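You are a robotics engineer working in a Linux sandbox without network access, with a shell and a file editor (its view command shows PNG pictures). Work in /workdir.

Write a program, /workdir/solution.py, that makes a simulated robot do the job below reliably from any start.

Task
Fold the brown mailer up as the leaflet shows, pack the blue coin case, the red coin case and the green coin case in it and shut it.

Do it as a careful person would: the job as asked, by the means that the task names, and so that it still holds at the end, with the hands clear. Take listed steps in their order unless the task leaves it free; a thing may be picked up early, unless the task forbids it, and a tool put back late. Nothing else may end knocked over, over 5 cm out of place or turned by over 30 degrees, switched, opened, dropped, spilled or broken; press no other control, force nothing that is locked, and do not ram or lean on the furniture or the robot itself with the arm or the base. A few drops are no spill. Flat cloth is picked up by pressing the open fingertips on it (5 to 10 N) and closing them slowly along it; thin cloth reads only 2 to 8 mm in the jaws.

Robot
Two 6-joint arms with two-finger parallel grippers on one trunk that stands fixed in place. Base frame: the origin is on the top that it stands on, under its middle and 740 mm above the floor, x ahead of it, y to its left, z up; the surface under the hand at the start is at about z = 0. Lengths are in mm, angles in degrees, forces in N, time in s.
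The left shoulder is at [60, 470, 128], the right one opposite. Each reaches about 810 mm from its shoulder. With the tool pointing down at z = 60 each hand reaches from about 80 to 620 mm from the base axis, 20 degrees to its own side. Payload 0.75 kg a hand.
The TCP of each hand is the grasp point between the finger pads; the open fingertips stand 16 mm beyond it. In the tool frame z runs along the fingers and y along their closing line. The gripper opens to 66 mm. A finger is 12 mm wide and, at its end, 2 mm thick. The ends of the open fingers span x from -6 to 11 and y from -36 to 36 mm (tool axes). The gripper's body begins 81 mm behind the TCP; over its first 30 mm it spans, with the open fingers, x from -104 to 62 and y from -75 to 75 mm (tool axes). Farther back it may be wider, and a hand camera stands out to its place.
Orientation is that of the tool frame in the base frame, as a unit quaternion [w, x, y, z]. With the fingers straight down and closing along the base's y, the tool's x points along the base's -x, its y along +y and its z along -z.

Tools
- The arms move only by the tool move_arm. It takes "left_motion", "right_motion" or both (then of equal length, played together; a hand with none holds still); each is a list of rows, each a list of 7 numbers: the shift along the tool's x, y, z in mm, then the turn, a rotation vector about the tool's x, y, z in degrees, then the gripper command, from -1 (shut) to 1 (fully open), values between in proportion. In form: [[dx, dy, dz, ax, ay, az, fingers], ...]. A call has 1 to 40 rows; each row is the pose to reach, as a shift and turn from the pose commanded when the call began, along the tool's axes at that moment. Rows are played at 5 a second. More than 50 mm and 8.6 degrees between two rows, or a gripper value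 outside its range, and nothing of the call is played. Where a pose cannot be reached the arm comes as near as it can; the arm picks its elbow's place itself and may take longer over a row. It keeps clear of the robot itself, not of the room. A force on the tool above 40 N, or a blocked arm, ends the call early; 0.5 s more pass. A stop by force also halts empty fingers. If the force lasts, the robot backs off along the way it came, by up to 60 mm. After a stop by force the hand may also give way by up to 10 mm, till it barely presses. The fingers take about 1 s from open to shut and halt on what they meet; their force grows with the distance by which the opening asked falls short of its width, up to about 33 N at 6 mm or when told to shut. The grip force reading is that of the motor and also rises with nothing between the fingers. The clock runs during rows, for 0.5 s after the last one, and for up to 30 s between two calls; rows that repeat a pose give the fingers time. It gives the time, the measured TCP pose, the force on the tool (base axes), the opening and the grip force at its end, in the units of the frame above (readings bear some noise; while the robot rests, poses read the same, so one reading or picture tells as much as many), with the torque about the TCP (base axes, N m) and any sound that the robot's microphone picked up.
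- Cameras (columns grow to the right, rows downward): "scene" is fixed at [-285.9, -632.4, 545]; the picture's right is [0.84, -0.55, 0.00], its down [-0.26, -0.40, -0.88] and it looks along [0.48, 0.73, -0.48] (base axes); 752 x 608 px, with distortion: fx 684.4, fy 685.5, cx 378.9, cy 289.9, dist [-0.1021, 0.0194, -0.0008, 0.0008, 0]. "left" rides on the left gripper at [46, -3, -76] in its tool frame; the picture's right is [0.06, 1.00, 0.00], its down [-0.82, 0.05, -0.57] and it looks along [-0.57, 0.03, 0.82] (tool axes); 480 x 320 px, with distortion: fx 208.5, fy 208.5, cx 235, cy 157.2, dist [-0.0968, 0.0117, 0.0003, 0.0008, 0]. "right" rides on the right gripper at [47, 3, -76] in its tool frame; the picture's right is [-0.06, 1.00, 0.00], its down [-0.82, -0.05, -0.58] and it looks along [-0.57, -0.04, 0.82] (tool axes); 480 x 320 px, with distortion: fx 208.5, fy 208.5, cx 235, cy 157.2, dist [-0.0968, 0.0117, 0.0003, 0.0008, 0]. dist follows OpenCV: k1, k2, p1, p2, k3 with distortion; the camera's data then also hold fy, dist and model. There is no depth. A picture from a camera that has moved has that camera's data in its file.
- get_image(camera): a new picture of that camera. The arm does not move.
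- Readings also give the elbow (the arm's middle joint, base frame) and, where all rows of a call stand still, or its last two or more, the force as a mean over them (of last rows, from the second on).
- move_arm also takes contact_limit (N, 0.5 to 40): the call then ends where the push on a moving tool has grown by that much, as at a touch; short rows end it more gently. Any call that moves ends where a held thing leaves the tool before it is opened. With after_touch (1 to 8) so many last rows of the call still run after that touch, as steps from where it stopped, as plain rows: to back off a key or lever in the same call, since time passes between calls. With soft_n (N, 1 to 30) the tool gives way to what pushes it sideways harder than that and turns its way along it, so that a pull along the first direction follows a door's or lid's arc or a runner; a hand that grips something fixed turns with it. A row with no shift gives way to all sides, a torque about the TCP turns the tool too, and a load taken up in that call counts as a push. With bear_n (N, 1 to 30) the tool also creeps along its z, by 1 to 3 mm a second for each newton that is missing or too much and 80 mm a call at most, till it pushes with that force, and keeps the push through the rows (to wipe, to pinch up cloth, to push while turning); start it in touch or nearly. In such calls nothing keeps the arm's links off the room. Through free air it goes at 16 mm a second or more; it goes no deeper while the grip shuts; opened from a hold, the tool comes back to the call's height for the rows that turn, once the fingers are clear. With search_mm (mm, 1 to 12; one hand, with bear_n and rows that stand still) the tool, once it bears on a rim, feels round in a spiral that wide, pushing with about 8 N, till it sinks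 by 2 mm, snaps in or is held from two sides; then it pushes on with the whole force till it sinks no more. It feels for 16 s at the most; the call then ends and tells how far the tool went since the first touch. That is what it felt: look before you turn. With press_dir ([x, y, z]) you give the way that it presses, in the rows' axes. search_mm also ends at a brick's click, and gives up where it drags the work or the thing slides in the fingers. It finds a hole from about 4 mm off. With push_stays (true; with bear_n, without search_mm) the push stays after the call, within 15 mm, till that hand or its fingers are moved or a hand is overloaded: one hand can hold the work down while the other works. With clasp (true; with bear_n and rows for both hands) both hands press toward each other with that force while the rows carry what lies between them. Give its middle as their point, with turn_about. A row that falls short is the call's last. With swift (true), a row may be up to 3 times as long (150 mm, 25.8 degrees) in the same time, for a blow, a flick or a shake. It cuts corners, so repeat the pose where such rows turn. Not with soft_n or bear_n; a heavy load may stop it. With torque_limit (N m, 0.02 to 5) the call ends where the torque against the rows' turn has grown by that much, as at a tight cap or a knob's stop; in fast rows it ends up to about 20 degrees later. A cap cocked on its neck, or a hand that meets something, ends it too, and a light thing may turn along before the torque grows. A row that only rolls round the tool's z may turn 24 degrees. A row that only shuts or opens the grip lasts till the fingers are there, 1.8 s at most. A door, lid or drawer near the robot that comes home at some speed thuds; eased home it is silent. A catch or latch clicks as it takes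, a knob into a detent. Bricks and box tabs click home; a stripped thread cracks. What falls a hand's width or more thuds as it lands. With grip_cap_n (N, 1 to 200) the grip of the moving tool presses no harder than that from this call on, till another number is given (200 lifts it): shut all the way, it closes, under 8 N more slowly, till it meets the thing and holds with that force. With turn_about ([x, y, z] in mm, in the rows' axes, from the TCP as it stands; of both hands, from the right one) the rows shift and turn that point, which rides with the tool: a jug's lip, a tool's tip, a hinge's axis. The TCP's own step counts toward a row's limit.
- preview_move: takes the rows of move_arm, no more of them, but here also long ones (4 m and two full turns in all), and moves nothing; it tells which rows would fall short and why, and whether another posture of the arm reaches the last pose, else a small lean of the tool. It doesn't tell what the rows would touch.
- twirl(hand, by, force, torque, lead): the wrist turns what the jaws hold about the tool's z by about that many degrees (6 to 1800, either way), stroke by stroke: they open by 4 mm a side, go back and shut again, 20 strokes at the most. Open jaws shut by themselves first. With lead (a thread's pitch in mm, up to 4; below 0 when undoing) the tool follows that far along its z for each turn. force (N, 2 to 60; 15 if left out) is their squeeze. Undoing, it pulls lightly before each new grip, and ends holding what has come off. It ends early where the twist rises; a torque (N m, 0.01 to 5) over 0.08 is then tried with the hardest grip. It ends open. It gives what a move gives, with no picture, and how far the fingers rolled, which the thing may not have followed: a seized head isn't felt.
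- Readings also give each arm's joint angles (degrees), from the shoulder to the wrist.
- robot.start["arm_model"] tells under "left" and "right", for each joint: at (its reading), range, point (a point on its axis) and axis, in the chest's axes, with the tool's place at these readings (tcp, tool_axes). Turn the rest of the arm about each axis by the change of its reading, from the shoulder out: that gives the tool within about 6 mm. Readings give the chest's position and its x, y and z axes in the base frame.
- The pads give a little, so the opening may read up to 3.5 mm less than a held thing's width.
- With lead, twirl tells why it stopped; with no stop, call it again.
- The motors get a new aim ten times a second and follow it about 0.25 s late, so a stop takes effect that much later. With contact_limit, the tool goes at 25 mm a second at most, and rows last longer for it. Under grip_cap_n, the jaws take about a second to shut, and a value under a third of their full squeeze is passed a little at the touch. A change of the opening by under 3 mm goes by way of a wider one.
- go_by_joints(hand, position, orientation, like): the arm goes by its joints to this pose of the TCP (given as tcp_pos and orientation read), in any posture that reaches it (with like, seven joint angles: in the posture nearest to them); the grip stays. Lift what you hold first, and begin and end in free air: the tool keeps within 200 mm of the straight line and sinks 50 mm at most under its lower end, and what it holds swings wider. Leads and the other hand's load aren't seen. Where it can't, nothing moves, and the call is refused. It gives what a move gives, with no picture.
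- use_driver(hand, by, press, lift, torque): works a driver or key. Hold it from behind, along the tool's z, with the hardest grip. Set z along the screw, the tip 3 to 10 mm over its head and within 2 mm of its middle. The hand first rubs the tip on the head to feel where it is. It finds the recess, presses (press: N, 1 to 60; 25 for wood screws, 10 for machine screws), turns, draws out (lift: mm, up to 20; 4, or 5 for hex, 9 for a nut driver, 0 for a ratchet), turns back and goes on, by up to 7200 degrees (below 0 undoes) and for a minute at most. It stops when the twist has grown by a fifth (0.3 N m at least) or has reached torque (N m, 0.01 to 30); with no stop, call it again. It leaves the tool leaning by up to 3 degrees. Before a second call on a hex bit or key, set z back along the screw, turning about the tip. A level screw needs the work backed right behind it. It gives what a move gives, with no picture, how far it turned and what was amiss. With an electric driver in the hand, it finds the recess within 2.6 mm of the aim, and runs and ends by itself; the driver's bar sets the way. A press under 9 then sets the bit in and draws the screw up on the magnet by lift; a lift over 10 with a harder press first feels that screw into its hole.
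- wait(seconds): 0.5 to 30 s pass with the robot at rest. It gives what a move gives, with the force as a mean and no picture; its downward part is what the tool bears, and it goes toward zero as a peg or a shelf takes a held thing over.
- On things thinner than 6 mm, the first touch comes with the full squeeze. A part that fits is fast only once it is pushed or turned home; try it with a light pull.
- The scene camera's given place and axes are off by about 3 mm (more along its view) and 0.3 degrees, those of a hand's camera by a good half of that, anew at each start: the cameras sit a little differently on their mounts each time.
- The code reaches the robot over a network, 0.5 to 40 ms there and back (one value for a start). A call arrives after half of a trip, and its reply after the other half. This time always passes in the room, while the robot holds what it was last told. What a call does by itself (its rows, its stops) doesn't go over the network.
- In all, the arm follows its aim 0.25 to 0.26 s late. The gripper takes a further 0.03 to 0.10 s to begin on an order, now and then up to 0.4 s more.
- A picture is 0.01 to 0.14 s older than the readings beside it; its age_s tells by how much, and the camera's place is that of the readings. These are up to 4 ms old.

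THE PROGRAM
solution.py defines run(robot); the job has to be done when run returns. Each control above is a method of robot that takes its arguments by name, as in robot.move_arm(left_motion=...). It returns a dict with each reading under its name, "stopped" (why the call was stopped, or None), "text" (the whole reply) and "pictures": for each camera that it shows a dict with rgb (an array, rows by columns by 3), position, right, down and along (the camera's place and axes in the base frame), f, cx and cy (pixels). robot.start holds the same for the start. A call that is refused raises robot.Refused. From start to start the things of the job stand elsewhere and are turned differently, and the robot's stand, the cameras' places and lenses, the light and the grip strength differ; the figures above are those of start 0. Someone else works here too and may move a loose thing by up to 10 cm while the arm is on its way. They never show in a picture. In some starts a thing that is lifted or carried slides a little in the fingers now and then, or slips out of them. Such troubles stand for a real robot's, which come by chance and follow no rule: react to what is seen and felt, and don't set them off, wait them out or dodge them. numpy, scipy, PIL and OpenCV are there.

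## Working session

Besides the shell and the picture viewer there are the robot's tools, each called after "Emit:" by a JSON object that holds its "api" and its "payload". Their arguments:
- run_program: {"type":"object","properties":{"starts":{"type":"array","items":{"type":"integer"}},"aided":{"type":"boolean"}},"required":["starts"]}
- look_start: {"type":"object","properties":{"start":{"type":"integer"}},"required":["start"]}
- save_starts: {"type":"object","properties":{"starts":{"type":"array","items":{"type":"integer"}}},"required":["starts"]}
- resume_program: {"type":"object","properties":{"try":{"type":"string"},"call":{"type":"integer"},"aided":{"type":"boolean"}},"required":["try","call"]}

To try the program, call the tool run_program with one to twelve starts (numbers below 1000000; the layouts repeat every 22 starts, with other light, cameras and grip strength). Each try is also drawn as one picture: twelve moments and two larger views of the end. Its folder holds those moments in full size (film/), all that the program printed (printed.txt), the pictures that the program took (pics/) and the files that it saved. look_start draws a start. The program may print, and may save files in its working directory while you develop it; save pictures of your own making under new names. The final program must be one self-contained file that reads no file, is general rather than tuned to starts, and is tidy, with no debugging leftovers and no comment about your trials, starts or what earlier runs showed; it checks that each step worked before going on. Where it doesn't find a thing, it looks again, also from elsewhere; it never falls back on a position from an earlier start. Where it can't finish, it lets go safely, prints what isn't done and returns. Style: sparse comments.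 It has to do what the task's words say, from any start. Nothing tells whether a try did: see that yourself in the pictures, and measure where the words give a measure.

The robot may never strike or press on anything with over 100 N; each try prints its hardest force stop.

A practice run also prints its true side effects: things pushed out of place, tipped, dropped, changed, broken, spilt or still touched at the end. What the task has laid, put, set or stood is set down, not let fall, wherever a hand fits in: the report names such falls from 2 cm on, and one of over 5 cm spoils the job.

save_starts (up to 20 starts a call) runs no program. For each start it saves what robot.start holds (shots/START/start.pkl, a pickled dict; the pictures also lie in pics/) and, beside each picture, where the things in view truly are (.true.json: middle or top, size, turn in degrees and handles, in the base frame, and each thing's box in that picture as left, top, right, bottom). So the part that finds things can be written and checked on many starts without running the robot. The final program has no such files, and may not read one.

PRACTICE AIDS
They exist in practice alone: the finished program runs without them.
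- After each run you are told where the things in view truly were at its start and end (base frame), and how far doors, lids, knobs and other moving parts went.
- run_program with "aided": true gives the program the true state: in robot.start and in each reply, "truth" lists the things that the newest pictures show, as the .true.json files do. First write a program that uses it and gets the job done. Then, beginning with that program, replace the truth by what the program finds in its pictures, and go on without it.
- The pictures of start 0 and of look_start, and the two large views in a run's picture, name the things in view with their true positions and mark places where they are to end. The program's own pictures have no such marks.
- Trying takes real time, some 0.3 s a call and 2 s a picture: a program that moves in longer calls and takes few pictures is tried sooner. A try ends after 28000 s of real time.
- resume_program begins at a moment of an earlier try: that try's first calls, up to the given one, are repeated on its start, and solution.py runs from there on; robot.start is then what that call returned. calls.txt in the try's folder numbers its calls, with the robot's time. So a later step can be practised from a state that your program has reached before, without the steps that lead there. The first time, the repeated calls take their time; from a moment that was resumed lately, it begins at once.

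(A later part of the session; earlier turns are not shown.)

```bash
cd /workdir && ls && ls src && wc -l src/*.py && cat src/job.py
```

```text
__pycache__
all.sh
an1.py
an10.py
an2.py
an3.py
an4.py
an5.py
an6.py
an7.py
an8.py
an9.py
d1.py
d2.py
d3.py
d4.py
d5.py
d6.py
d7.py
d8.py
d9.py
des1.py
des2.py
des3.py
dump.py
fake.py
fitsag.py
fitsag2.py
fitsag3.py
fitsag4.py
geo.py
geo1.py
last
last.sh
mk.py
mk.sh
mont.py
pics
runs
shots
solution.py
src
start0
t1.py
te.py
v
zoom.py
arm.py
arm_old.py
box.py
cam.py
dev.py
e1.py
e2.py
e3.py
e4.py
e5.py
e6.py
e7.py
job.py
job_pry.py
kin.py
paths.py
  198 src/arm.py
  167 src/arm_old.py
   45 src/box.py
   33 src/cam.py
   78 src/dev.py
   42 src/e1.py
   32 src/e2.py
   19 src/e3.py
   29 src/e4.py
   36 src/e5.py
   15 src/e6.py
   33 src/e7.py
  361 src/job.py
  195 src/job_pry.py
   70 src/kin.py
   13 src/paths.py
 1366 total

def knots(x, table):
    table = np.array(table, float)
    return [np.interp(x, table[:, 0], column) for column in table[:, 1:].T]

def span(a, b, step): return np.linspace(a, b, int(np.ceil(abs(b - a) / step)) + 1)

def cs(deg): return np.array([np.cos(np.radians(deg)), np.sin(np.radians(deg))])

def raised(x, by): return np.r_[x[:2], x[2] + by, x[3:]]

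def backed(x, by): return np.r_[x[:3] - held(*x[3:6])[:, 2] * by, x[3:]]

def reaching(arm, x, slack=22):
    """Leans a pose toward the arm's shoulder as far as its reach requires."""
    x, home = x.copy(), SHOULDER[arm.hand]
    way = (home - x[:3])[:2] / np.linalg.norm((home - x[:3])[:2])
    while np.linalg.norm(backed(x, HAND + 16)[:3] - home) > UPPER + FORE - slack and np.hypot(*x[4:6]) < 50:
        x[4:6] += way
    return x

def loaded(x, force): return np.r_[x[:7], force]

def by_finger(x, way):
    """Moves a pose so that the inner edge of the finger that lies toward this way comes to its point."""
    y = held(*x[3:6])[:, 1]
    return np.r_[x[:3] - y * np.sign(y @ way) * x[6] / 2, x[3:]]

class Job:
    def __init__(self, robot):
        self.robot, self.rig = robot, Rig(robot)
        self.left, self.right = self.rig.left, self.rig.right
        self.place = np.zeros(3)
        self.angles = {}
        self.table_edge = -66.

    def at(self, u, v, z, cam, lu=0, lv=0, gap=0, side=1, place=None):
        """A pose given in the box's frame; on side -1 it is mirrored to the box's right."""
        x, y, yaw = self.place if place is None else place
        B = rz(yaw)
        return np.r_[B @ [u, side * v, z] + [x, y, 0], side * cam + yaw, B[:2, :2] @ [lu, side * lv], gap, 0, 0, 0]

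    def way(self, u, v, z=0): return rz(self.place[2]) @ [u, v, z]

    def on(self, name, point, angles):
        """Where a point of a panel, given on the flat blank, is at these angles."""
        R, t = fold({**self.angles, **angles})[name]
        return R @ point + t

    def hold(self, arm, pose, *via, force=20.):
        arm.travel(*via, raised(pose, 4))
        arm.press(pose[2], force)

    def push_down(self, arm, pose, *via, force=20.):
        """Holds a panel that springs up from the table."""
        arm.travel(*via, raised(pose, 22))
        arm.follow([pose], step=6)
        arm.bear(pose[2], force)

    def let_go(self, arm):
        arm.follow([arm.unload()], step=6)

    def drag(self, arm, local, goal):
        start = self.place.copy()
        arm.follow([loaded(self.at(*local, place=start + (goal - start) * t), arm.aim[7:])
                    for t in np.linspace(0, 1, 9)[1:]], step=10, turn=4)
        self.place = np.array(goal, float)

    def edge_poses(self, pose):
        """pose makes a hand's pose from the way out of a crease, the height, the outward lean and the opening.
        Gives the way out, and the pose that puts the outer finger's tip at a distance and angle from the crease."""
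        out = pose(201, 0, 0, 0)[:3] - pose(200, 0, 0, 0)[:3]
        def arc(r, angle, lean, gap, back=0):
            c, s = cs(angle)
            return by_finger(pose(back + r * c + 1.2 * s, 1.5 + r * s - 1.2 * c, lean, gap), out)
        return out, arc

    def get_under(self, arm, pose, reach):
        _, arc = self.edge_poses(pose)
        arm.follow([arc(reach + 6, 8, 36, 50), arc(reach + 4, 3, 36, 50), arc(reach - 9, 4, 36, 50), arc(reach - 13, 10, 36, 50)], step=7)

    def turn_up(self, arm, pose, reach, end, seconds):
        _, arc = self.edge_poses(pose)
        def behind(angle): return arc(reach - 13, angle, *knots(angle, [(16, 42, 50), (30, 36, 50), (70, 30, 34), (90, 30, 26)]))
        arm.follow([behind(a) for a in span(16, end, 6)], step=7)
        self.rest(seconds)
        self.look('held', arm)
        arm.follow([behind(a) for a in span(end, .55 * end, 8)], step=10)

    def rest(self, seconds): self.rig.last = self.robot.wait(seconds=seconds)

    def free_of_cloth(self):
        L, R = self.left, self.right
        self.look('start')
        edge = np.array([self.at(u, v, 0, 0)[:2] for u, v in [(255, -76), (266, -71), *[(271, v) for v in range(-60, 61, 10)], (266, 71), (255, 76)]])
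        under = edge[edge[:, 0] > 368]
        if not len(under):
            L.swing(self.at(0, 0, 130, 0, -12, 0, 66))
            R.swing(np.array([260, -60, 170, -170, 10, -25, 66]))
            return
        v = np.clip((under.mean(0) - self.place[:2]) @ self.way(0, 1)[:2], -45, 45)
        spot = self.at(271 + 15, v, 2, 180, -3, 3, 66)
        L.swing(raised(spot, 110))
        grip = reaching(R, np.array([self.place[0] + 85, min(self.place[1] - 15, 210), CARD, -95, 0, -15, 0, 0, 0, 0]))
        R.swing(backed(grip, 110) - [0, 20, 0, 0, 0, 0, 0, 0, 0, 0])
        self.hold(L, spot, raised(spot, 35), force=8)
        self.hold(R, grip, force=26)
        self.look('cloth held', L, keep=True)
        for _ in range(4):
            if self.place[0] < self.table_edge + 95: break
            R.follow([R.moved(dx=self.table_edge + 75 - self.place[0])], step=19)
            self.look('drawn out', R, scene=True)
        L.follow([L.moved(dx=45)], step=12)
        self.let_go(L)
        self.let_go(R)
        R.travel(backed(R.aim, 50), np.array([240, -110, 150, -150, 5, -25, 66, 0, 0, 0]))
        L.travel(L.moved(dz=90), self.at(130, 0, 130, 90, -15, 0, 66), self.at(20, 10, 100, 0, -8, 8, 66))
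        self.look('drawn out', L, scene=True)

    def lay_out(self):
        L = self.left
        def off():
            self.hook = 27 * np.sign(self.place[2] - 8)
            return np.array([self.table_edge - 26 - self.at(-112, self.hook, 0, 0)[0], 205 + max(self.place[2], 0) - self.place[1]])
        if (np.abs(off()) < [6, 10]).all(): return
        self.hold(L, self.at(20, 10, CARD, 0, -8, 8, 0), force=24)
        for _ in range(5):
            move = off()
            if (np.abs(move) < [5, 10]).all(): break
            L.follow([L.moved(*(move * 1.1 + 3 * move / np.linalg.norm(move)))], step=16)
            self.look('dragged by %s' % move, L)
        self.let_go(L)

    def front_wall(self):
        L, R = self.left, self.right
        hold = (-170 - self.place[2], *(rz(-self.place[2])[:2, :2] @ [25, -33]))
        def pose(a, z, lean, gap): return self.at(-55.5 - a, self.hook, z, 90, -lean, 0, gap)
        out, arc = self.edge_poses(pose)
        def below(inward): return by_finger(pose(56.5 - inward, -13, 50, 50), out)
        L.travel(self.at(-40, -10, 60, 45, -20, 0, 50), raised(below(-12), 45))
        spot = self.at(22, -32, CARD, *hold)
        self.hold(R, spot, backed(spot, 150), backed(spot, 45))
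        self.look('holding', R, L)
        L.follow([below(-12), below(12), arc(43.5, 0, 50, 50), arc(43.5, 16, 42, 50)], step=9)
        self.look('begun', L)
        self.turn_up(L, pose, 56.5, 148, 6)
        L.travel(self.at(-70, -10, 85, 90, -15, 0, 34))
        self.angles['front'] = 90
        self.look('front free', L)
        self.need('front wall', 60)

    def to_station(self):
        L, R = self.left, self.right
        self.let_go(R)
        R.travel(backed(R.aim, 50), np.array([215, 20, 90, -150, 10, -32, 0, 0, 0, 0]))
        self.pinch_front(L, 45)
        self.carry(L, np.array([55, 194, 21.]))

    def pinch_front(self, arm, v):
        self.grip = (-55.5, v, 30, 90, 0, 0, 0)
        grip = lambda z, gap: self.at(-55.5, v, z, 90, 0, 0, gap)
        arm.travel(grip(72, 34))
        arm.follow([grip(30, 34)], step=14)
        arm.follow([grip(30, 0)] * 2)
        self.look('pinched', arm, keep=True)

    def carry(self, arm, goal):
        self.drag(arm, self.grip, goal)
        self.look('shifted to %s' % goal, arm, keep=True)

    def release_front(self, arm):
        arm.follow([self.at(*self.grip[:6], 25)])
        arm.travel(raised(self.at(*self.grip[:6], 25), 55))

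    def crease_back(self):
        L, R = self.left, self.right
        hold = (-160, 8, -41)
        self.hold(R, self.at(84, -58, CARD, *hold), self.at(90, -95, 45, *hold))
        def tilted(a):
            c, s = cs(a)
            return self.at(55.5 - 111 * c + 30 * s, self.grip[1], 111 * s + 30 * c, 90, .6 * a, 0, 0)
        L.follow([tilted(a) for a in span(0, 15, 4)], step=12)
        self.look('half', L, keep=True)
        L.follow([tilted(a) for a in span(15, 30, 4)], step=12)
        self.look('top', L, R, keep=True)
        L.follow([tilted(a) for a in span(30, 8, 4)], step=14)
        self.let_go(R)
        R.travel(self.at(40, -165, 60, *hold))
        L.follow([tilted(a) for a in span(8, 0, 4)], step=14)
        self.look('creased', L, R, keep=True)
        self.release_front(L)
        self.look('released', L, R)
        self.need('back wall', 3)

    def back_wall(self):
        L, R = self.left, self.right
        hold = (-180, 8, -36)
        def pose(a, z, lean, gap): return self.at(55.5 + a, np.interp(a, [-150, 100], [0, -35]), z, 90, lean, np.interp(a, [-100, 200], [18, -6]), gap)
        _, arc = self.edge_poses(pose)
        L.travel(self.at(110, 20, 135, 90, 0, 0, 30), arc(230, 20, 25, 50))
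        self.push_down(R, self.at(-5, -150, CARD, *hold), self.at(10, -160, 55, *hold))
        self.look('side held', L, R)
        def behind(a, r=None):
            reach, lean, gap = knots(a, [(30, 200, 38, 50), (70, 200, 30, 34), (90, 200, 25, 26), (150, 203, -10, 26)])
            return arc(r or reach, a, lean, gap)
        L.follow([behind(12, 230), behind(4, 228), behind(4, 203), behind(12)], step=9)
        self.look('under', L)
        L.follow([behind(a) for a in span(12, 45, 5)], step=14)
        self.look('lid 45', L, R)
        L.follow([behind(a) for a in span(45, 100, 5)], step=18)
        self.look('lid 100', L, R)
        L.follow([behind(a) for a in span(100, 153, 5)], step=18)
        self.rest(6)
        self.look('lid held', L, R)
        L.follow([behind(a) for a in span(153, 82, 5)], step=25)
        L.travel(L.moved(dz=40))
        self.angles.update(back=80, lid=8)
        self.look('lid free', L, R)
        self.let_go(R)
        R.travel(self.at(10, -190, 60, *hold))

    def press_back(self):
        L, R = self.left, self.right
        hold = (-180, 8, -36)
        self.push_down(R, self.at(-5, -150, CARD, *hold), self.at(10, -160, 55, *hold))
        def behind(angle, off=1, force=0.):
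            c, s = cs(angle)
            x = self.at(*self.on('lid', [145, -15, -off], {'back': angle}), 90, max(136 - angle, -8), 0, 0)
            return loaded(x, force * self.way(-s, 0, c))
        now = self.angles['back']
        L.travel(self.at(130, -15, 235, 90, 25, 0, 0), behind(now, 45))
        self.look('behind', L)
        L.follow([behind(now)] + [behind(a, force=2.5) for a in span(now + 10, 153, 6)], step=12)
        self.rest(6)
        self.look('back held', L, R, keep=True)
        L.follow([behind(a) for a in span(153, 80, 6)], step=14)
        L.travel(behind(80, 45), self.at(130, -15, 235, 90, 25, 0, 0))
        self.look('back free', L, R)
        self.let_go(R)
        R.travel(self.at(10, -190, 60, *hold))

    def take_front(self, arm, side, v, lean, goal):
        """Pinches the front wall away from the side that is to be folded, brings the box to its goal and holds it down."""
        self.grip = (-56.5, -side * v, 30, side * 90, -1.5, -side * lean, 0)
        pose = self.at(self.grip[0] - 6, *self.grip[1:6], 50)
        arm.travel(raised(pose, 50))
        arm.follow([pose], step=14)
        arm.follow([self.at(*self.grip)] * 2)
        self.angles['front'] = 88
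        self.look('pinched', arm, keep=True)
        self.carry(arm, np.array(goal, float))
        arm.follow([loaded(arm.aim, [0, 0, -10])])

    def shift_box(self, arm, goal):
        """Carries the box that this hand holds by the front wall to another place."""
        start, goal, hand = self.place.copy(), np.array(goal, float), arm.aim.copy()
        def carried(t):
            place = start + (goal - start) * t
            B = rz(place[2] - start[2])[:2, :2]
            return np.r_[place[:2] + B @ (hand[:2] - start[:2]), hand[2], hand[3] + place[2] - start[2], B @ hand[4:6], 0, 0, 0, -10 * (t == 1)]
        arm.follow([carried(t) for t in np.linspace(0, 1, 9)], step=10, turn=4)
        self.place = goal
        self.look('shifted', arm)

    def ear(self, arm, name, side):
        back = name == 'back ear'
        leans = [(0, 60, -7, 53), (90, 28, -25, 37), (162, 2, -36, 7)] if back else [(0, 55, -10, 38), (90, 65, -18, 36), (162, 75, 4, 32)]
        def pose(angle, r=38, off=5):
            tip = self.on((name, 1), [78 if back else -84, 89.8 + r, -off], {(name, 1): angle})
            return self.at(*tip, *knots(angle, leans), 0, side)
        arm.travel(*[] if back else [self.at(-20, 165, 85, 40, -15, 30, 0, side)], pose(-8, 85, 13))
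        self.look('before ' + name, arm)
        arm.follow([pose(-8, 38, 13)] + [pose(a) for a in span(0, 90, 10)], step=12)
        self.look(name + ' 90', arm, keep=True)
        arm.follow([pose(a) for a in span(90, 162, 10)], step=10)
        self.rest(3)
        self.look(name + ' held', arm, keep=True)
        arm.follow([pose(a) for a in span(162, 75, 10)], step=12)
        arm.travel(pose(60, 85))
        self.look(name + ' free', arm)

    def right_back(self, arm, side):
        """Folding an ear leans the back wall out; this stands it up again by that ear."""
        def pose(angle, gap):
            return self.at(*self.on(('back ear', 1), [55.5 + 26, 89.8 + 33, 1.5], {'back': angle, ('back ear', 1): 88}), 0, 17 - .55 * angle, 3, gap, side)
        now = self.angles['back']
        arm.travel(reaching(arm, backed(pose(now, 36), 45)))
        arm.follow([pose(now, 36), pose(now, 0), pose(now, 0)], step=12)
        self.look('ear pinched', arm, keep=True)
        arm.follow([loaded(pose(a, 0), [0, 0, -4]) for a in span(now, 91, 4)], step=5, turn=4)
        self.look('ear down', arm, keep=True)
        arm.follow([pose(89, 30), pose(89, 30)])
        arm.travel(backed(arm.aim, 55))
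        self.look('back righted', arm, scene=True)

    def side_wall(self, arm, holder, side, u, lean, skew):
        def pose(turn, lv, gap, finger=1, r=38, force=0.):
            angles = dict(zip([('outer', 1), ('top', 1), ('inner', 1)],
                              knots(turn, [(0, 0, 0, 0), (90, 90, 0, 0), (160, 90, 55, 15), (200, 90, 80, 30), (270, 90, 90, 90)])))
            cam, lu = knots(turn, [(0, skew, -4), (90, .4 * skew, lean), (168, .4 * skew, lean - 8), (200, 0, lean - 8), (260, 0, lean)])
            cam *= lv > 0
            x = by_finger(self.at(*self.on(('inner', 1), [u, 158.2 + r, 0], angles), cam, lu, lv, gap, side), finger * self.way(0, side))
            c, s = cs(turn)
            return loaded(x, force * self.way(0, -side * s * (finger > 0), c))
        def behind(turn):
            lv, gap, force = knots(turn, [(4, 45, 60, 0), (45, 36, 50, 1), (90, 30, 30, 1.5), (110, 30, 30, 2.5), (168, 32, 28, 3)])
            return pose(turn, lv, gap, force=force)
        def astride(turn):
            inner = (pose(turn, 0, 0)[:3] - self.at(0, 0, 0, 0)[:3]) @ self.way(0, side)
            return pose(turn, 0, np.interp(turn, [185, 215, 245], [110, 102, 97]) - inner, -1, force=3)
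        arm.travel(raised(pose(0, 45, 60, r=70), 45))
        self.look('before flap', arm)
        down = holder.aim.copy()
        pivot, roll = self.at(0, -93, 0, 0, side=side)[:3], 5.5 * side
        holder.follow([np.r_[pivot + rot(self.way(1, 0), roll) @ (down[:3] - pivot) + [0, 0, 3], down[3], down[4:6] + self.way(0, -roll)[:2], 0, 0, 0, 0]], step=10, turn=2)
        arm.follow([raised(pose(0, 45, 60, r=70), 8)], step=12)
        self.look('lifted', arm, keep=True)
        arm.follow([raised(pose(0, 45, 60), 8)], step=10)
        holder.follow([down], step=10, turn=2)
        self.look('hooked', arm)
        arm.follow([behind(t) for t in span(6, 90, 6)], step=12)
        self.look('flap up', arm, holder)
        arm.follow([behind(t) for t in span(90, 168, 10)], step=8)
        self.look('rolled', arm, keep=True)
        arm.follow([pose(168, 28, 0, force=3), pose(168, 0, 0, force=3), astride(170), astride(170)], step=8)
        self.look('astride', arm, keep=True)
        arm.follow([astride(t) for t in span(170, 225, 8)], step=7)
        self.look('half down', arm, keep=True)
        arm.follow([astride(t) for t in span(225, 270, 8)], step=6)
        self.look('down', arm, keep=True)
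        arm.follow([self.at(u, 89.9, 21, 0, lean, 0, 0, side)] * 3)
        self.look('squeezed', arm, keep=True)
        arm.follow([loaded(arm.aim, [0, 0, -10])])
        self.look('pressed', arm, keep=True)
        arm.follow([self.at(u, 89.9, 21, 0, lean, 0, 0, side), self.at(u, 89.9, 21, 0, lean, 0, 44, side)])
        self.look('opened', arm, keep=True)
        arm.travel(backed(arm.aim, 65))
        self.look('side free', arm, holder)

    def right_hold(self):
        L, R = self.left, self.right
        self.look('begin', R, scene=True)
        R.travel(raised(R.aim, 40), np.array([280, -20, 110, -150, 10, -32, 0, 0, 0, 0]))
        R.swing(self.at(60, 230, 110, 60, -5, 48, 0, -1, place=(152, 193, 39)))
        L.travel(self.at(100, 30, 250, 90, 10, 0, 34), self.at(-10, 50, 250, 90, 0, 0, 34), self.at(-70, 60, 170, 90, -10, 10, 34))
        L.swing(self.at(-62, 60, 130, -90, -6, 25, 34))
        self.take_front(L, -1, 54, 29, (152, 193, 39))

    def right_ears(self):
        L, R = self.left, self.right
        self.ear(R, 'back ear', -1)
        R.travel(self.at(0, 175, 80, 40, -15, 35, 30, -1))
        self.shift_box(L, (146, 171, 49))
        self.look('lean', R)
        self.right_back(R, -1)
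        self.ear(R, 'front ear', -1)

    def right_wall(self):
        self.side_wall(self.right, self.left, -1, -10, -12, 44)

    STEPS = ('free_of_cloth', 'lay_out', 'front_wall', 'to_station', 'crease_back', 'back_wall', 'press_back', 'right_hold', 'right_ears', 'right_wall')
```

```bash
cd /workdir && cat src/arm.py src/dev.py src/box.py src/cam.py
```

```text
HANDS = ('left', 'right')
FRICTION = np.array([.18, .45, .52, .16, .19, .2])
COMPLY = np.array([.25, .14, .16, .23, .23, .5])
SAG = np.array([[0, 0, 0, 0], [-.98, -.87, -.15, -.26], [0, -.3, -.14, .4], [0, 0, -.92, -.16], [0, 0, -.39, -.19], [0, 0, 0, .85]])
TIP = np.array([2.5, 0, 16])

class Stuck(Exception):
    pass

def levers(hand, q):
    pts, axes, p, R = chain(hand, q)
    links = np.array([pts[2] - pts[1], pts[3] - pts[2], p - pts[3], R[:, 0] * 100])
    return axes @ np.cross(links, [0, 0, -1]).T / 300

def jaw(gap): return float(np.clip(gap / 33 - 1, -1, 1))

class Arm:
    """A pose is x, y, z of the point between the fingertips, the three angles of held(), the opening and the force
    that the tips are to exert. The soft joints are led ahead of their aim by their sag, their friction and that force."""

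    def __init__(self, rig, hand):
        self.rig, self.hand = rig, hand
        self.shift, self.offset = np.zeros(3), np.zeros(6)
        self.lean, self.bias = np.zeros(6), np.zeros(6)
        self.aim = np.r_[np.zeros(6), 66., 0, 0, 0]
        self.resync()

    def resync(self):
        self.cmd, self.q_aim = self.tcp, self.q
        self.aim = np.r_[self.pose, self.aim[6], 0, 0, 0]

    @property
    def tcp(self):
        r = self.rig.last
        return np.array(r[self.hand + '_tcp_pos']), q2R(r[self.hand + '_orientation'])

    @property
    def q(self):
        q = joints(self.rig.last, self.hand)
        fine = ik(self.hand, *self.tcp, q)
        return q if fine is None or np.abs(fine - q).max() > 1.5 else fine

    @property
    def pose(self):
        p, R = fk(self.hand, self.q + self.offset)
        w = -R[:, 2]
        lean = w[:2] / max(np.hypot(*w[:2]), 1e-9) * np.degrees(np.arccos(np.clip(w[2], -1, 1)))
        x = vec2R([-lean[1], lean[0], 0]).T @ R[:, 0]
        mid = 100 * SIDE[self.hand]
        cam = (np.degrees(np.arctan2(x[1], x[0])) - mid + 180) % 360 - 180 + mid
        return np.r_[p + R @ TIP + self.shift, cam, lean]

    @property
    def gap(self): return self.rig.last[self.hand + '_finger_gap']

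    @property
    def force(self): return np.array(self.rig.last[self.hand + '_ft_force'])

    @property
    def miss(self): return self.pose[:3] - self.aim[:3]

    def solve(self, x, like):
        R = held(*x[3:6])
        q = ik(self.hand, x[:3] - R @ TIP - self.shift, R, like)
        if q is None or (q < LIMITS[:, 0] + 2).any() or (q > LIMITS[:, 1] - 2).any():
            raise Stuck(f'the {self.hand} arm cannot reach {np.round(x[:6])}')
        return q - self.offset

    def led(self, q, load=(0, 0, 0)):
        push = COMPLY * (load @ jacobian(self.hand, q)[:3]) / 1000
        lever = levers(self.hand, q)
        friction = FRICTION + [0, .56 * abs(lever[1] @ [1, .7, .3, 0]), 0, 0, 0, 0]
        return fk(self.hand, q + (SAG * lever).sum(1) + friction * self.lean + self.bias + push)

    def swing(self, x):
        """Goes by the joints, which also ties later rows to a known commanded pose."""
        q = self.solve(x, self.q_aim)
        self.lean, self.bias = np.clip((q - self.q_aim) / .15, -1, 1), np.zeros(6)
        p, R = self.led(q)
        self.rig.last = self.rig.robot.go_by_joints(hand=self.hand, position=p.tolist(), orientation=R2q(R), like=np.insert(q, 2, 0).tolist())
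        self.cmd, self.q_aim, self.aim = (p, R), q, np.r_[x[:6], self.aim[6], 0, 0, 0]

    def route(self, poses, step=12., turn=6., ease=False):
        """Rows of even pace from the present aim through these poses."""
        way = np.array([self.aim, *poses], float)
        d = np.diff(way, axis=0)
        spin = [np.linalg.norm(rvec(held(*a[3:6]).T @ held(*(a[3:6] + e[3:6] / 8)))) * 8 for a, e in zip(way, d)]
        cost = np.max([np.linalg.norm(d[:, :3], axis=1) / step, np.array(spin) / turn, np.abs(d[:, 6]) / 16], 0)
        s = np.r_[0, np.cumsum(cost + 1e-6)]
        pace = np.ones(max(1, int(np.ceil(s[-1] - 1e-3))))
        if ease: pace = np.r_[.4, pace, .35]
        return list(np.array([np.interp(np.cumsum(pace) / pace.sum() * s[-1], s, c) for c in way.T]).T)

    def commands(self, rows, steady=False):
        qs = [self.q_aim]
        for x in rows:
            qs.append(self.solve(x, qs[-1]))
        out = []
        for q, x in zip(qs[1:], rows):
            if not steady: self.lean = np.clip(self.lean + (q - self.q_aim) / .15, -1, 1)
            self.bias = self.bias * np.exp(-np.abs(q - self.q_aim).max() / 25)
            self.q_aim, self.aim = q, np.array(x, float)
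            out.append((*self.led(q, x[7:]), jaw(x[6])))
        return out

    def follow(self, poses, step=12., turn=6., **kw):
        return self.rig.play({self: self.route(poses, step, turn)}, **kw)

    def travel(self, *poses): return self.rig.travel({self: poses})

    def moved(self, dx=0., dy=0., dz=0., gap=None):
        x = self.aim.copy()
        x[:3] += dx, dy, dz
        if gap is not None: x[6] = gap
        return x

    def settle(self, within=1., tries=3):
        for _ in range(tries):
            if np.linalg.norm(self.miss) < within: break
            err = self.q_aim - self.q
            for j in np.flatnonzero(np.abs(err) > .05):
                if np.sign(err[j]) * self.lean[j] > .6:
                    self.bias[j] += err[j] * .9
                else:
                    self.lean[j] = np.sign(err[j]) * .65
            self.rig.play({self: [self.aim]})

    def level(self, z):
        """The tips are known to be at this height now."""
        dz = z - self.pose[2]
        self.shift[2] += dz
        self.aim[2] += dz

    def touch(self, z, force=8., step=1.5):
        """Sinks until the tips bear on a surface that lies at this height."""
        while self.force[2] < force:
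            if self.aim[2] < z - 22: raise Stuck(f'the {self.hand} hand found nothing to touch')
            self.follow([self.moved(dz=-step)])
        self.level(z)

    def press(self, z, force):
        """Comes down on a surface at this height and goes on pressing on it."""
        self.touch(z, 7.)
        self.bear(z, force)

    def bear(self, z, force):
        x = np.r_[self.aim[:2], z, self.aim[3:9], -force]
        self.q_aim = self.solve(x, self.q_aim)
        self.follow([x])

    def give(self, way):
        """Millimetres that the tips yield to each newton along this way."""
        J = jacobian(self.hand, self.q_aim)
        lever = way @ (J[:3] + np.cross(J[3:].T, held(*self.aim[3:6]) @ TIP).T)
        return (COMPLY * lever ** 2).sum() * np.pi / 180e3

    def unload(self, dz=8.):
        x = self.moved()
        x[2], x[7:] = max(x[2], self.pose[2]) + dz, 0
        return x

class Rig:
    def __init__(self, robot):
        self.robot, self.last = robot, robot.start
        self.left, self.right = Arm(self, 'left'), Arm(self, 'right')

    def travel(self, ways):
        return self.play({arm: arm.route(poses, 42, 13, True) for arm, poses in ways.items()}, swift=True)

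    def play(self, rows, steady=False, **kw):
        longest = (140, 25) if kw.get('swift') else (48, 8.4)
        cmds = {arm: self.even(arm.cmd, arm.commands(r, steady), *longest) for arm, r in rows.items()}
        n = max(map(len, cmds.values()))
        heard = ''
        for i in range(0, n, 40):
            args = {}
            for arm, c in cmds.items():
                part = (c + [c[-1]] * (n - len(c)))[i:i + 40]
                p0, R0 = arm.cmd
                args[arm.hand + '_motion'] = [[*map(float, R0.T @ (p - p0)), *map(float, rvec(R0.T @ R)), g] for p, R, g in part]
                arm.cmd = part[-1][:2]
            self.last = self.robot.move_arm(**args, **kw)
            heard += self.last['text']
            if self.last['stopped'] or 'out of reach' in self.last['text']:
                for arm in cmds: arm.resync()
                raise Stuck(str(self.last['stopped'] or 'out of reach'))
        return heard

    @staticmethod
    def even(a, cmds, step, turn):
        out = []
        for b in cmds:
            d, w = b[0] - a[0], rvec(a[1].T @ b[1])
            n = max(1, int(np.ceil(max(np.linalg.norm(d) / step, np.linalg.norm(w) / turn))))
            out += [(a[0] + d * k / n, a[1] @ vec2R(w * k / n), b[2]) for k in range(1, n + 1)]
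            a = b
        return out

import pickle, base64, traceback
np.set_printoptions(precision=1, suppress=True, linewidth=200)
def nm(k): return k.replace('right ', 'R').replace('left ', 'L').replace(' wall', '').replace('wall ', '').replace(' flap', '').replace('lid wing', 'wing')
class Spy:
    def __init__(self, robot):
        self._r = robot; self.start = robot.start; self.Refused = robot.Refused
        self.log = [('start', {}, robot.start)]; self.n = 0; self.t = robot.start.get('t')
        self.out = open('notes.txt', 'w'); self.marks = []
    def __getattr__(self, name):
        f = getattr(self._r, name)
        def g(**kw):
            r = f(**kw); self.n += 1; self.t = r.get('t') or self.t
            self.log.append((name, kw, r))
            for l in r['text'].split('\n'):
                if not l.startswith(('left_', 'right_', 't:', 'chest', 'taken')) and 'joints allow' not in l and l.strip() and not l.startswith('truth'): self.say('   #', self.n, l[:200])
            return r
        return g
    def say(self, *a):
        print(*a, file=self.out, flush=True)
    def save(self):
        pickle.dump(self.log, open('log.pkl', 'wb')); pickle.dump(self.marks, open('marks.pkl', 'wb'))
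    def state(self, cams=('scene',), tag=''):
        seen = {}
        for c in cams:
            r = self.get_image(camera=c)
            for t in r.get('truth') or []: seen[t['name'].replace('brown mailer ', '')] = t
        m = seen.get('brown mailer', {})
        self.say(f'[{self.n}] {tag} t={self.t}', m.get('centre'), m.get('yaw'), m.get('tilt'), ' '.join(f"{nm(k)}={t['now']}" for k, t in sorted(seen.items()) if 'now' in t and abs(t['now']) > .7))
        for k, t in seen.items():
            if 'cloth' in k and tag[:5] in ('start', 'drawn', 'lid f'): self.say('       cloth', t['centre'], [c[:2] for c in t.get('own_corners', [])], t.get('corners'))
        return seen
def dev_look(self, tag, *arms, keep=False, scene=None):
    spy = self.robot
    if type(spy._r).__name__ == 'Fake': return spy._r.look(self, tag)
    seen = spy.state([a.hand for a in arms] + ['scene'] * bool(scene or not arms), tag)
    spy.marks.append((spy.n, tag, self.place.copy(), dict(self.angles)))
    B = rz(self.place[2])
    for a in (self.left, self.right):
        if a.aim[2] < 170 or a in arms: spy.say('      ', a.hand[0], 'tip', B.T @ (a.pose[:3] - [*self.place[:2], 0]), 'miss', B.T @ a.miss, 'F', B.T @ a.force, 'gap', a.gap, 'shift', a.shift)
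    m = seen.get('brown mailer')
    if m and not keep:
        from_ = self.place.copy(); self.place = np.array([*m['centre'][:2], (m['yaw'] + 90 + 180) % 360 - 180], float)
        if np.abs(self.place - from_).max() < 1.1: self.place = from_
    if not keep:
        for k, n in (('back', 'back wall'), ('lid', 'lid')):
            if n in seen and 'back' in self.angles: self.angles[k] = seen[n]['now']
    self.seen = seen
Job.look = dev_look
def dev_need(self, name, least):
    if hasattr(self, 'seen') and name in self.seen and self.seen[name]['now'] < least: raise Stuck(name + ' did not fold')
Job.need = dev_need
def snap(job):
    d = {k: v for k, v in job.__dict__.items() if k not in ('robot', 'rig', 'left', 'right')}
    d['arms'] = {a.hand: {k: v for k, v in a.__dict__.items() if k != 'rig'} for a in (job.left, job.right)}
    d['last'] = {k: v for k, v in job.rig.last.items() if k != 'pictures'}
    return pickle.dumps(d)
def run(robot):
    spy = Spy(robot); job = Job(spy); steps = list(Job.STEPS)
    job.left.shift[:] = [0, 0, -2]; job.right.shift[:] = [2, 0, -4]
    job.left.resync(); job.right.resync()
    if SNAP:
        d = pickle.loads(base64.b64decode(SNAP[2])); spy.n = SNAP[1]; steps = steps[steps.index(SNAP[0]):]
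        for h, a in d.pop('arms').items(): getattr(job, h).__dict__.update(a)
        job.rig.last = d.pop('last'); job.__dict__.update(d)
    try:
        for s in steps:
            open(f'snap_{s}.pkl', 'wb').write(pickle.dumps((s, spy.n, base64.b64encode(snap(job)).decode())))
            spy.say('==', s, spy.n, spy.t)
            if s == UNTIL: break
            getattr(job, s)()
        else: open('snap_end.pkl', 'wb').write(pickle.dumps(('end', spy.n, base64.b64encode(snap(job)).decode()))); spy.say('== end', spy.n, spy.t)
    except Exception:
        spy.say(traceback.format_exc()); print('ERROR')
        try: job.look('error', job.left, job.right)
        except Exception: pass
    spy.save()
    return job

def both(half): return half + [(u, -v) for u, v in half[::-1]]

def blank():
    """Each panel's parent, a point on its crease, the way out from it, and its outline, all on the flat blank.
    u runs toward the lid and v to the left of that."""
    notch = [(-112, 10), (-105, 7), (-102, 0.01)]
    panels = {
        'base': (None, None, None, both([(-55.5, 93.4), (55.5, 93.4)])),
        'front': ('base', (-55.5, 0), (-1, 0), both([(-55.5, 89.8), (-112, 89.8)] + notch)),
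        'back': ('base', (55.5, 0), (1, 0), both([(55.5, 89.8), (113.4, 89.8)])),
        'lid': ('back', (113.4, 0), (1, 0), both([(113.4, 82), (221.1, 82)])),
        'tuck': ('lid', (221.1, 0), (1, 0), both([(221.1, 76.5), (255, 76.5), (266, 71.5), (271, 60)]))}
    for s in (1, -1):
        def add(name, parent, v, outline):
            panels[name, s] = (parent, (0, s * v), (0, s), [(a, s * b) for a, b in outline])
        ear = [(58.5, 89.8), (58.5, 137), (62, 140.5), (94, 140.5), (109, 116), (111, 89.8)]
        add('back ear', 'back', 89.8, ear)
        add('front ear', 'front', 89.8, [(-a, b) for a, b in ear])
        add('outer', 'base', 93.4, [(-56.5, 93.4), (-56.5, 151.2), (56.5, 151.2), (56.5, 93.4)])
        add('top', ('outer', s), 151.2, [(-53, 151.2), (-53, 158.2), (53, 158.2), (53, 151.2)])
        add('inner', ('top', s), 158.2, [(-52.5, 158.2), (-50.5, 208), (-38, 208), (-36, 213), (-20, 213), (-18, 208),
                                         (18, 208), (20, 213), (36, 213), (38, 208), (50.5, 208), (52.5, 158.2)])
        add('wing', 'lid', 82, [(117, 82), (117.5, 90), (120, 96), (129.5, 108), (146, 120), (162.5, 131.2), (197.6, 131.2), (216, 82)])
    return panels

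PANELS = blank()
CARD = 3.

def fold(angles):
    """For each panel, the turn and shift that take it from the flat blank to its place at these angles."""
    out = {}
    for name, (parent, at, way, _) in PANELS.items():
        if parent is None:
            out[name] = np.eye(3), np.zeros(3)
            continue
        A, t = out[parent]
        h = np.array([*at, CARD / 2])
        R = rot([way[1], -way[0], 0], angles.get(name, 0))
        out[name] = A @ R, t + A @ (h - R @ h)
    return out

def held(cam, lu=0, lv=0):
    """A hand that points down with its camera toward this bearing, then leans its wrist toward +u and +v."""
    return vec2R([-lv, lu, 0]) @ rz(cam) @ np.diag([1., -1, -1])
import cv2

class Cam:
    """A picture with its lens; C holds the camera's right, down and along as columns."""
    def __init__(self, pic):
        self.rgb = np.asarray(pic['rgb'])
        self.p = np.array(pic['position'], float)
        u, _, vt = np.linalg.svd(np.array([pic['right'], pic['down'], pic['along']], float).T)
        self.C = u @ vt
        self.f = np.array([pic['f'], pic.get('fy', pic['f'])], float)
        self.c = np.array([pic['cx'], pic['cy']], float)
        self.dist = np.array(pic.get('dist', [0] * 5), float)
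        self.h, self.w = self.rgb.shape[:2]

    def project(self, X, p=None, C=None):
        Y = (np.asarray(X, float) - (self.p if p is None else p)) @ (self.C if C is None else C)
        z = np.maximum(Y[..., 2], 1e-3)
        x, y = np.clip(Y[..., 0] / z, -2.2, 2.2), np.clip(Y[..., 1] / z, -2.2, 2.2)
        k1, k2, p1, p2, k3 = self.dist
        r = x * x + y * y
        g = 1 + r * (k1 + r * (k2 + r * k3))
        uv = np.stack([x * g + 2 * p1 * x * y + p2 * (r + 2 * x * x), y * g + p1 * (r + 2 * y * y) + 2 * p2 * x * y], -1)
        return np.where(((Y[..., 2] > 5) & (r < 4))[..., None], uv * self.f + self.c, -1e3)

    def rays(self, uv):
        K = np.array([[self.f[0], 0, self.c[0]], [0, self.f[1], self.c[1]], [0, 0, 1]])
        crit = (cv2.TERM_CRITERIA_COUNT, 20, 0)
        xy = cv2.undistortPointsIter(np.asarray(uv, float).reshape(-1, 1, 2), K, self.dist, None, None, crit)[:, 0]
        return np.c_[xy, np.ones(len(xy))] @ self.C.T

    def on_plane(self, uv, z):
        d = self.rays(uv)
        return self.p + d * ((z - self.p[2]) / d[:, 2])[:, None]
```

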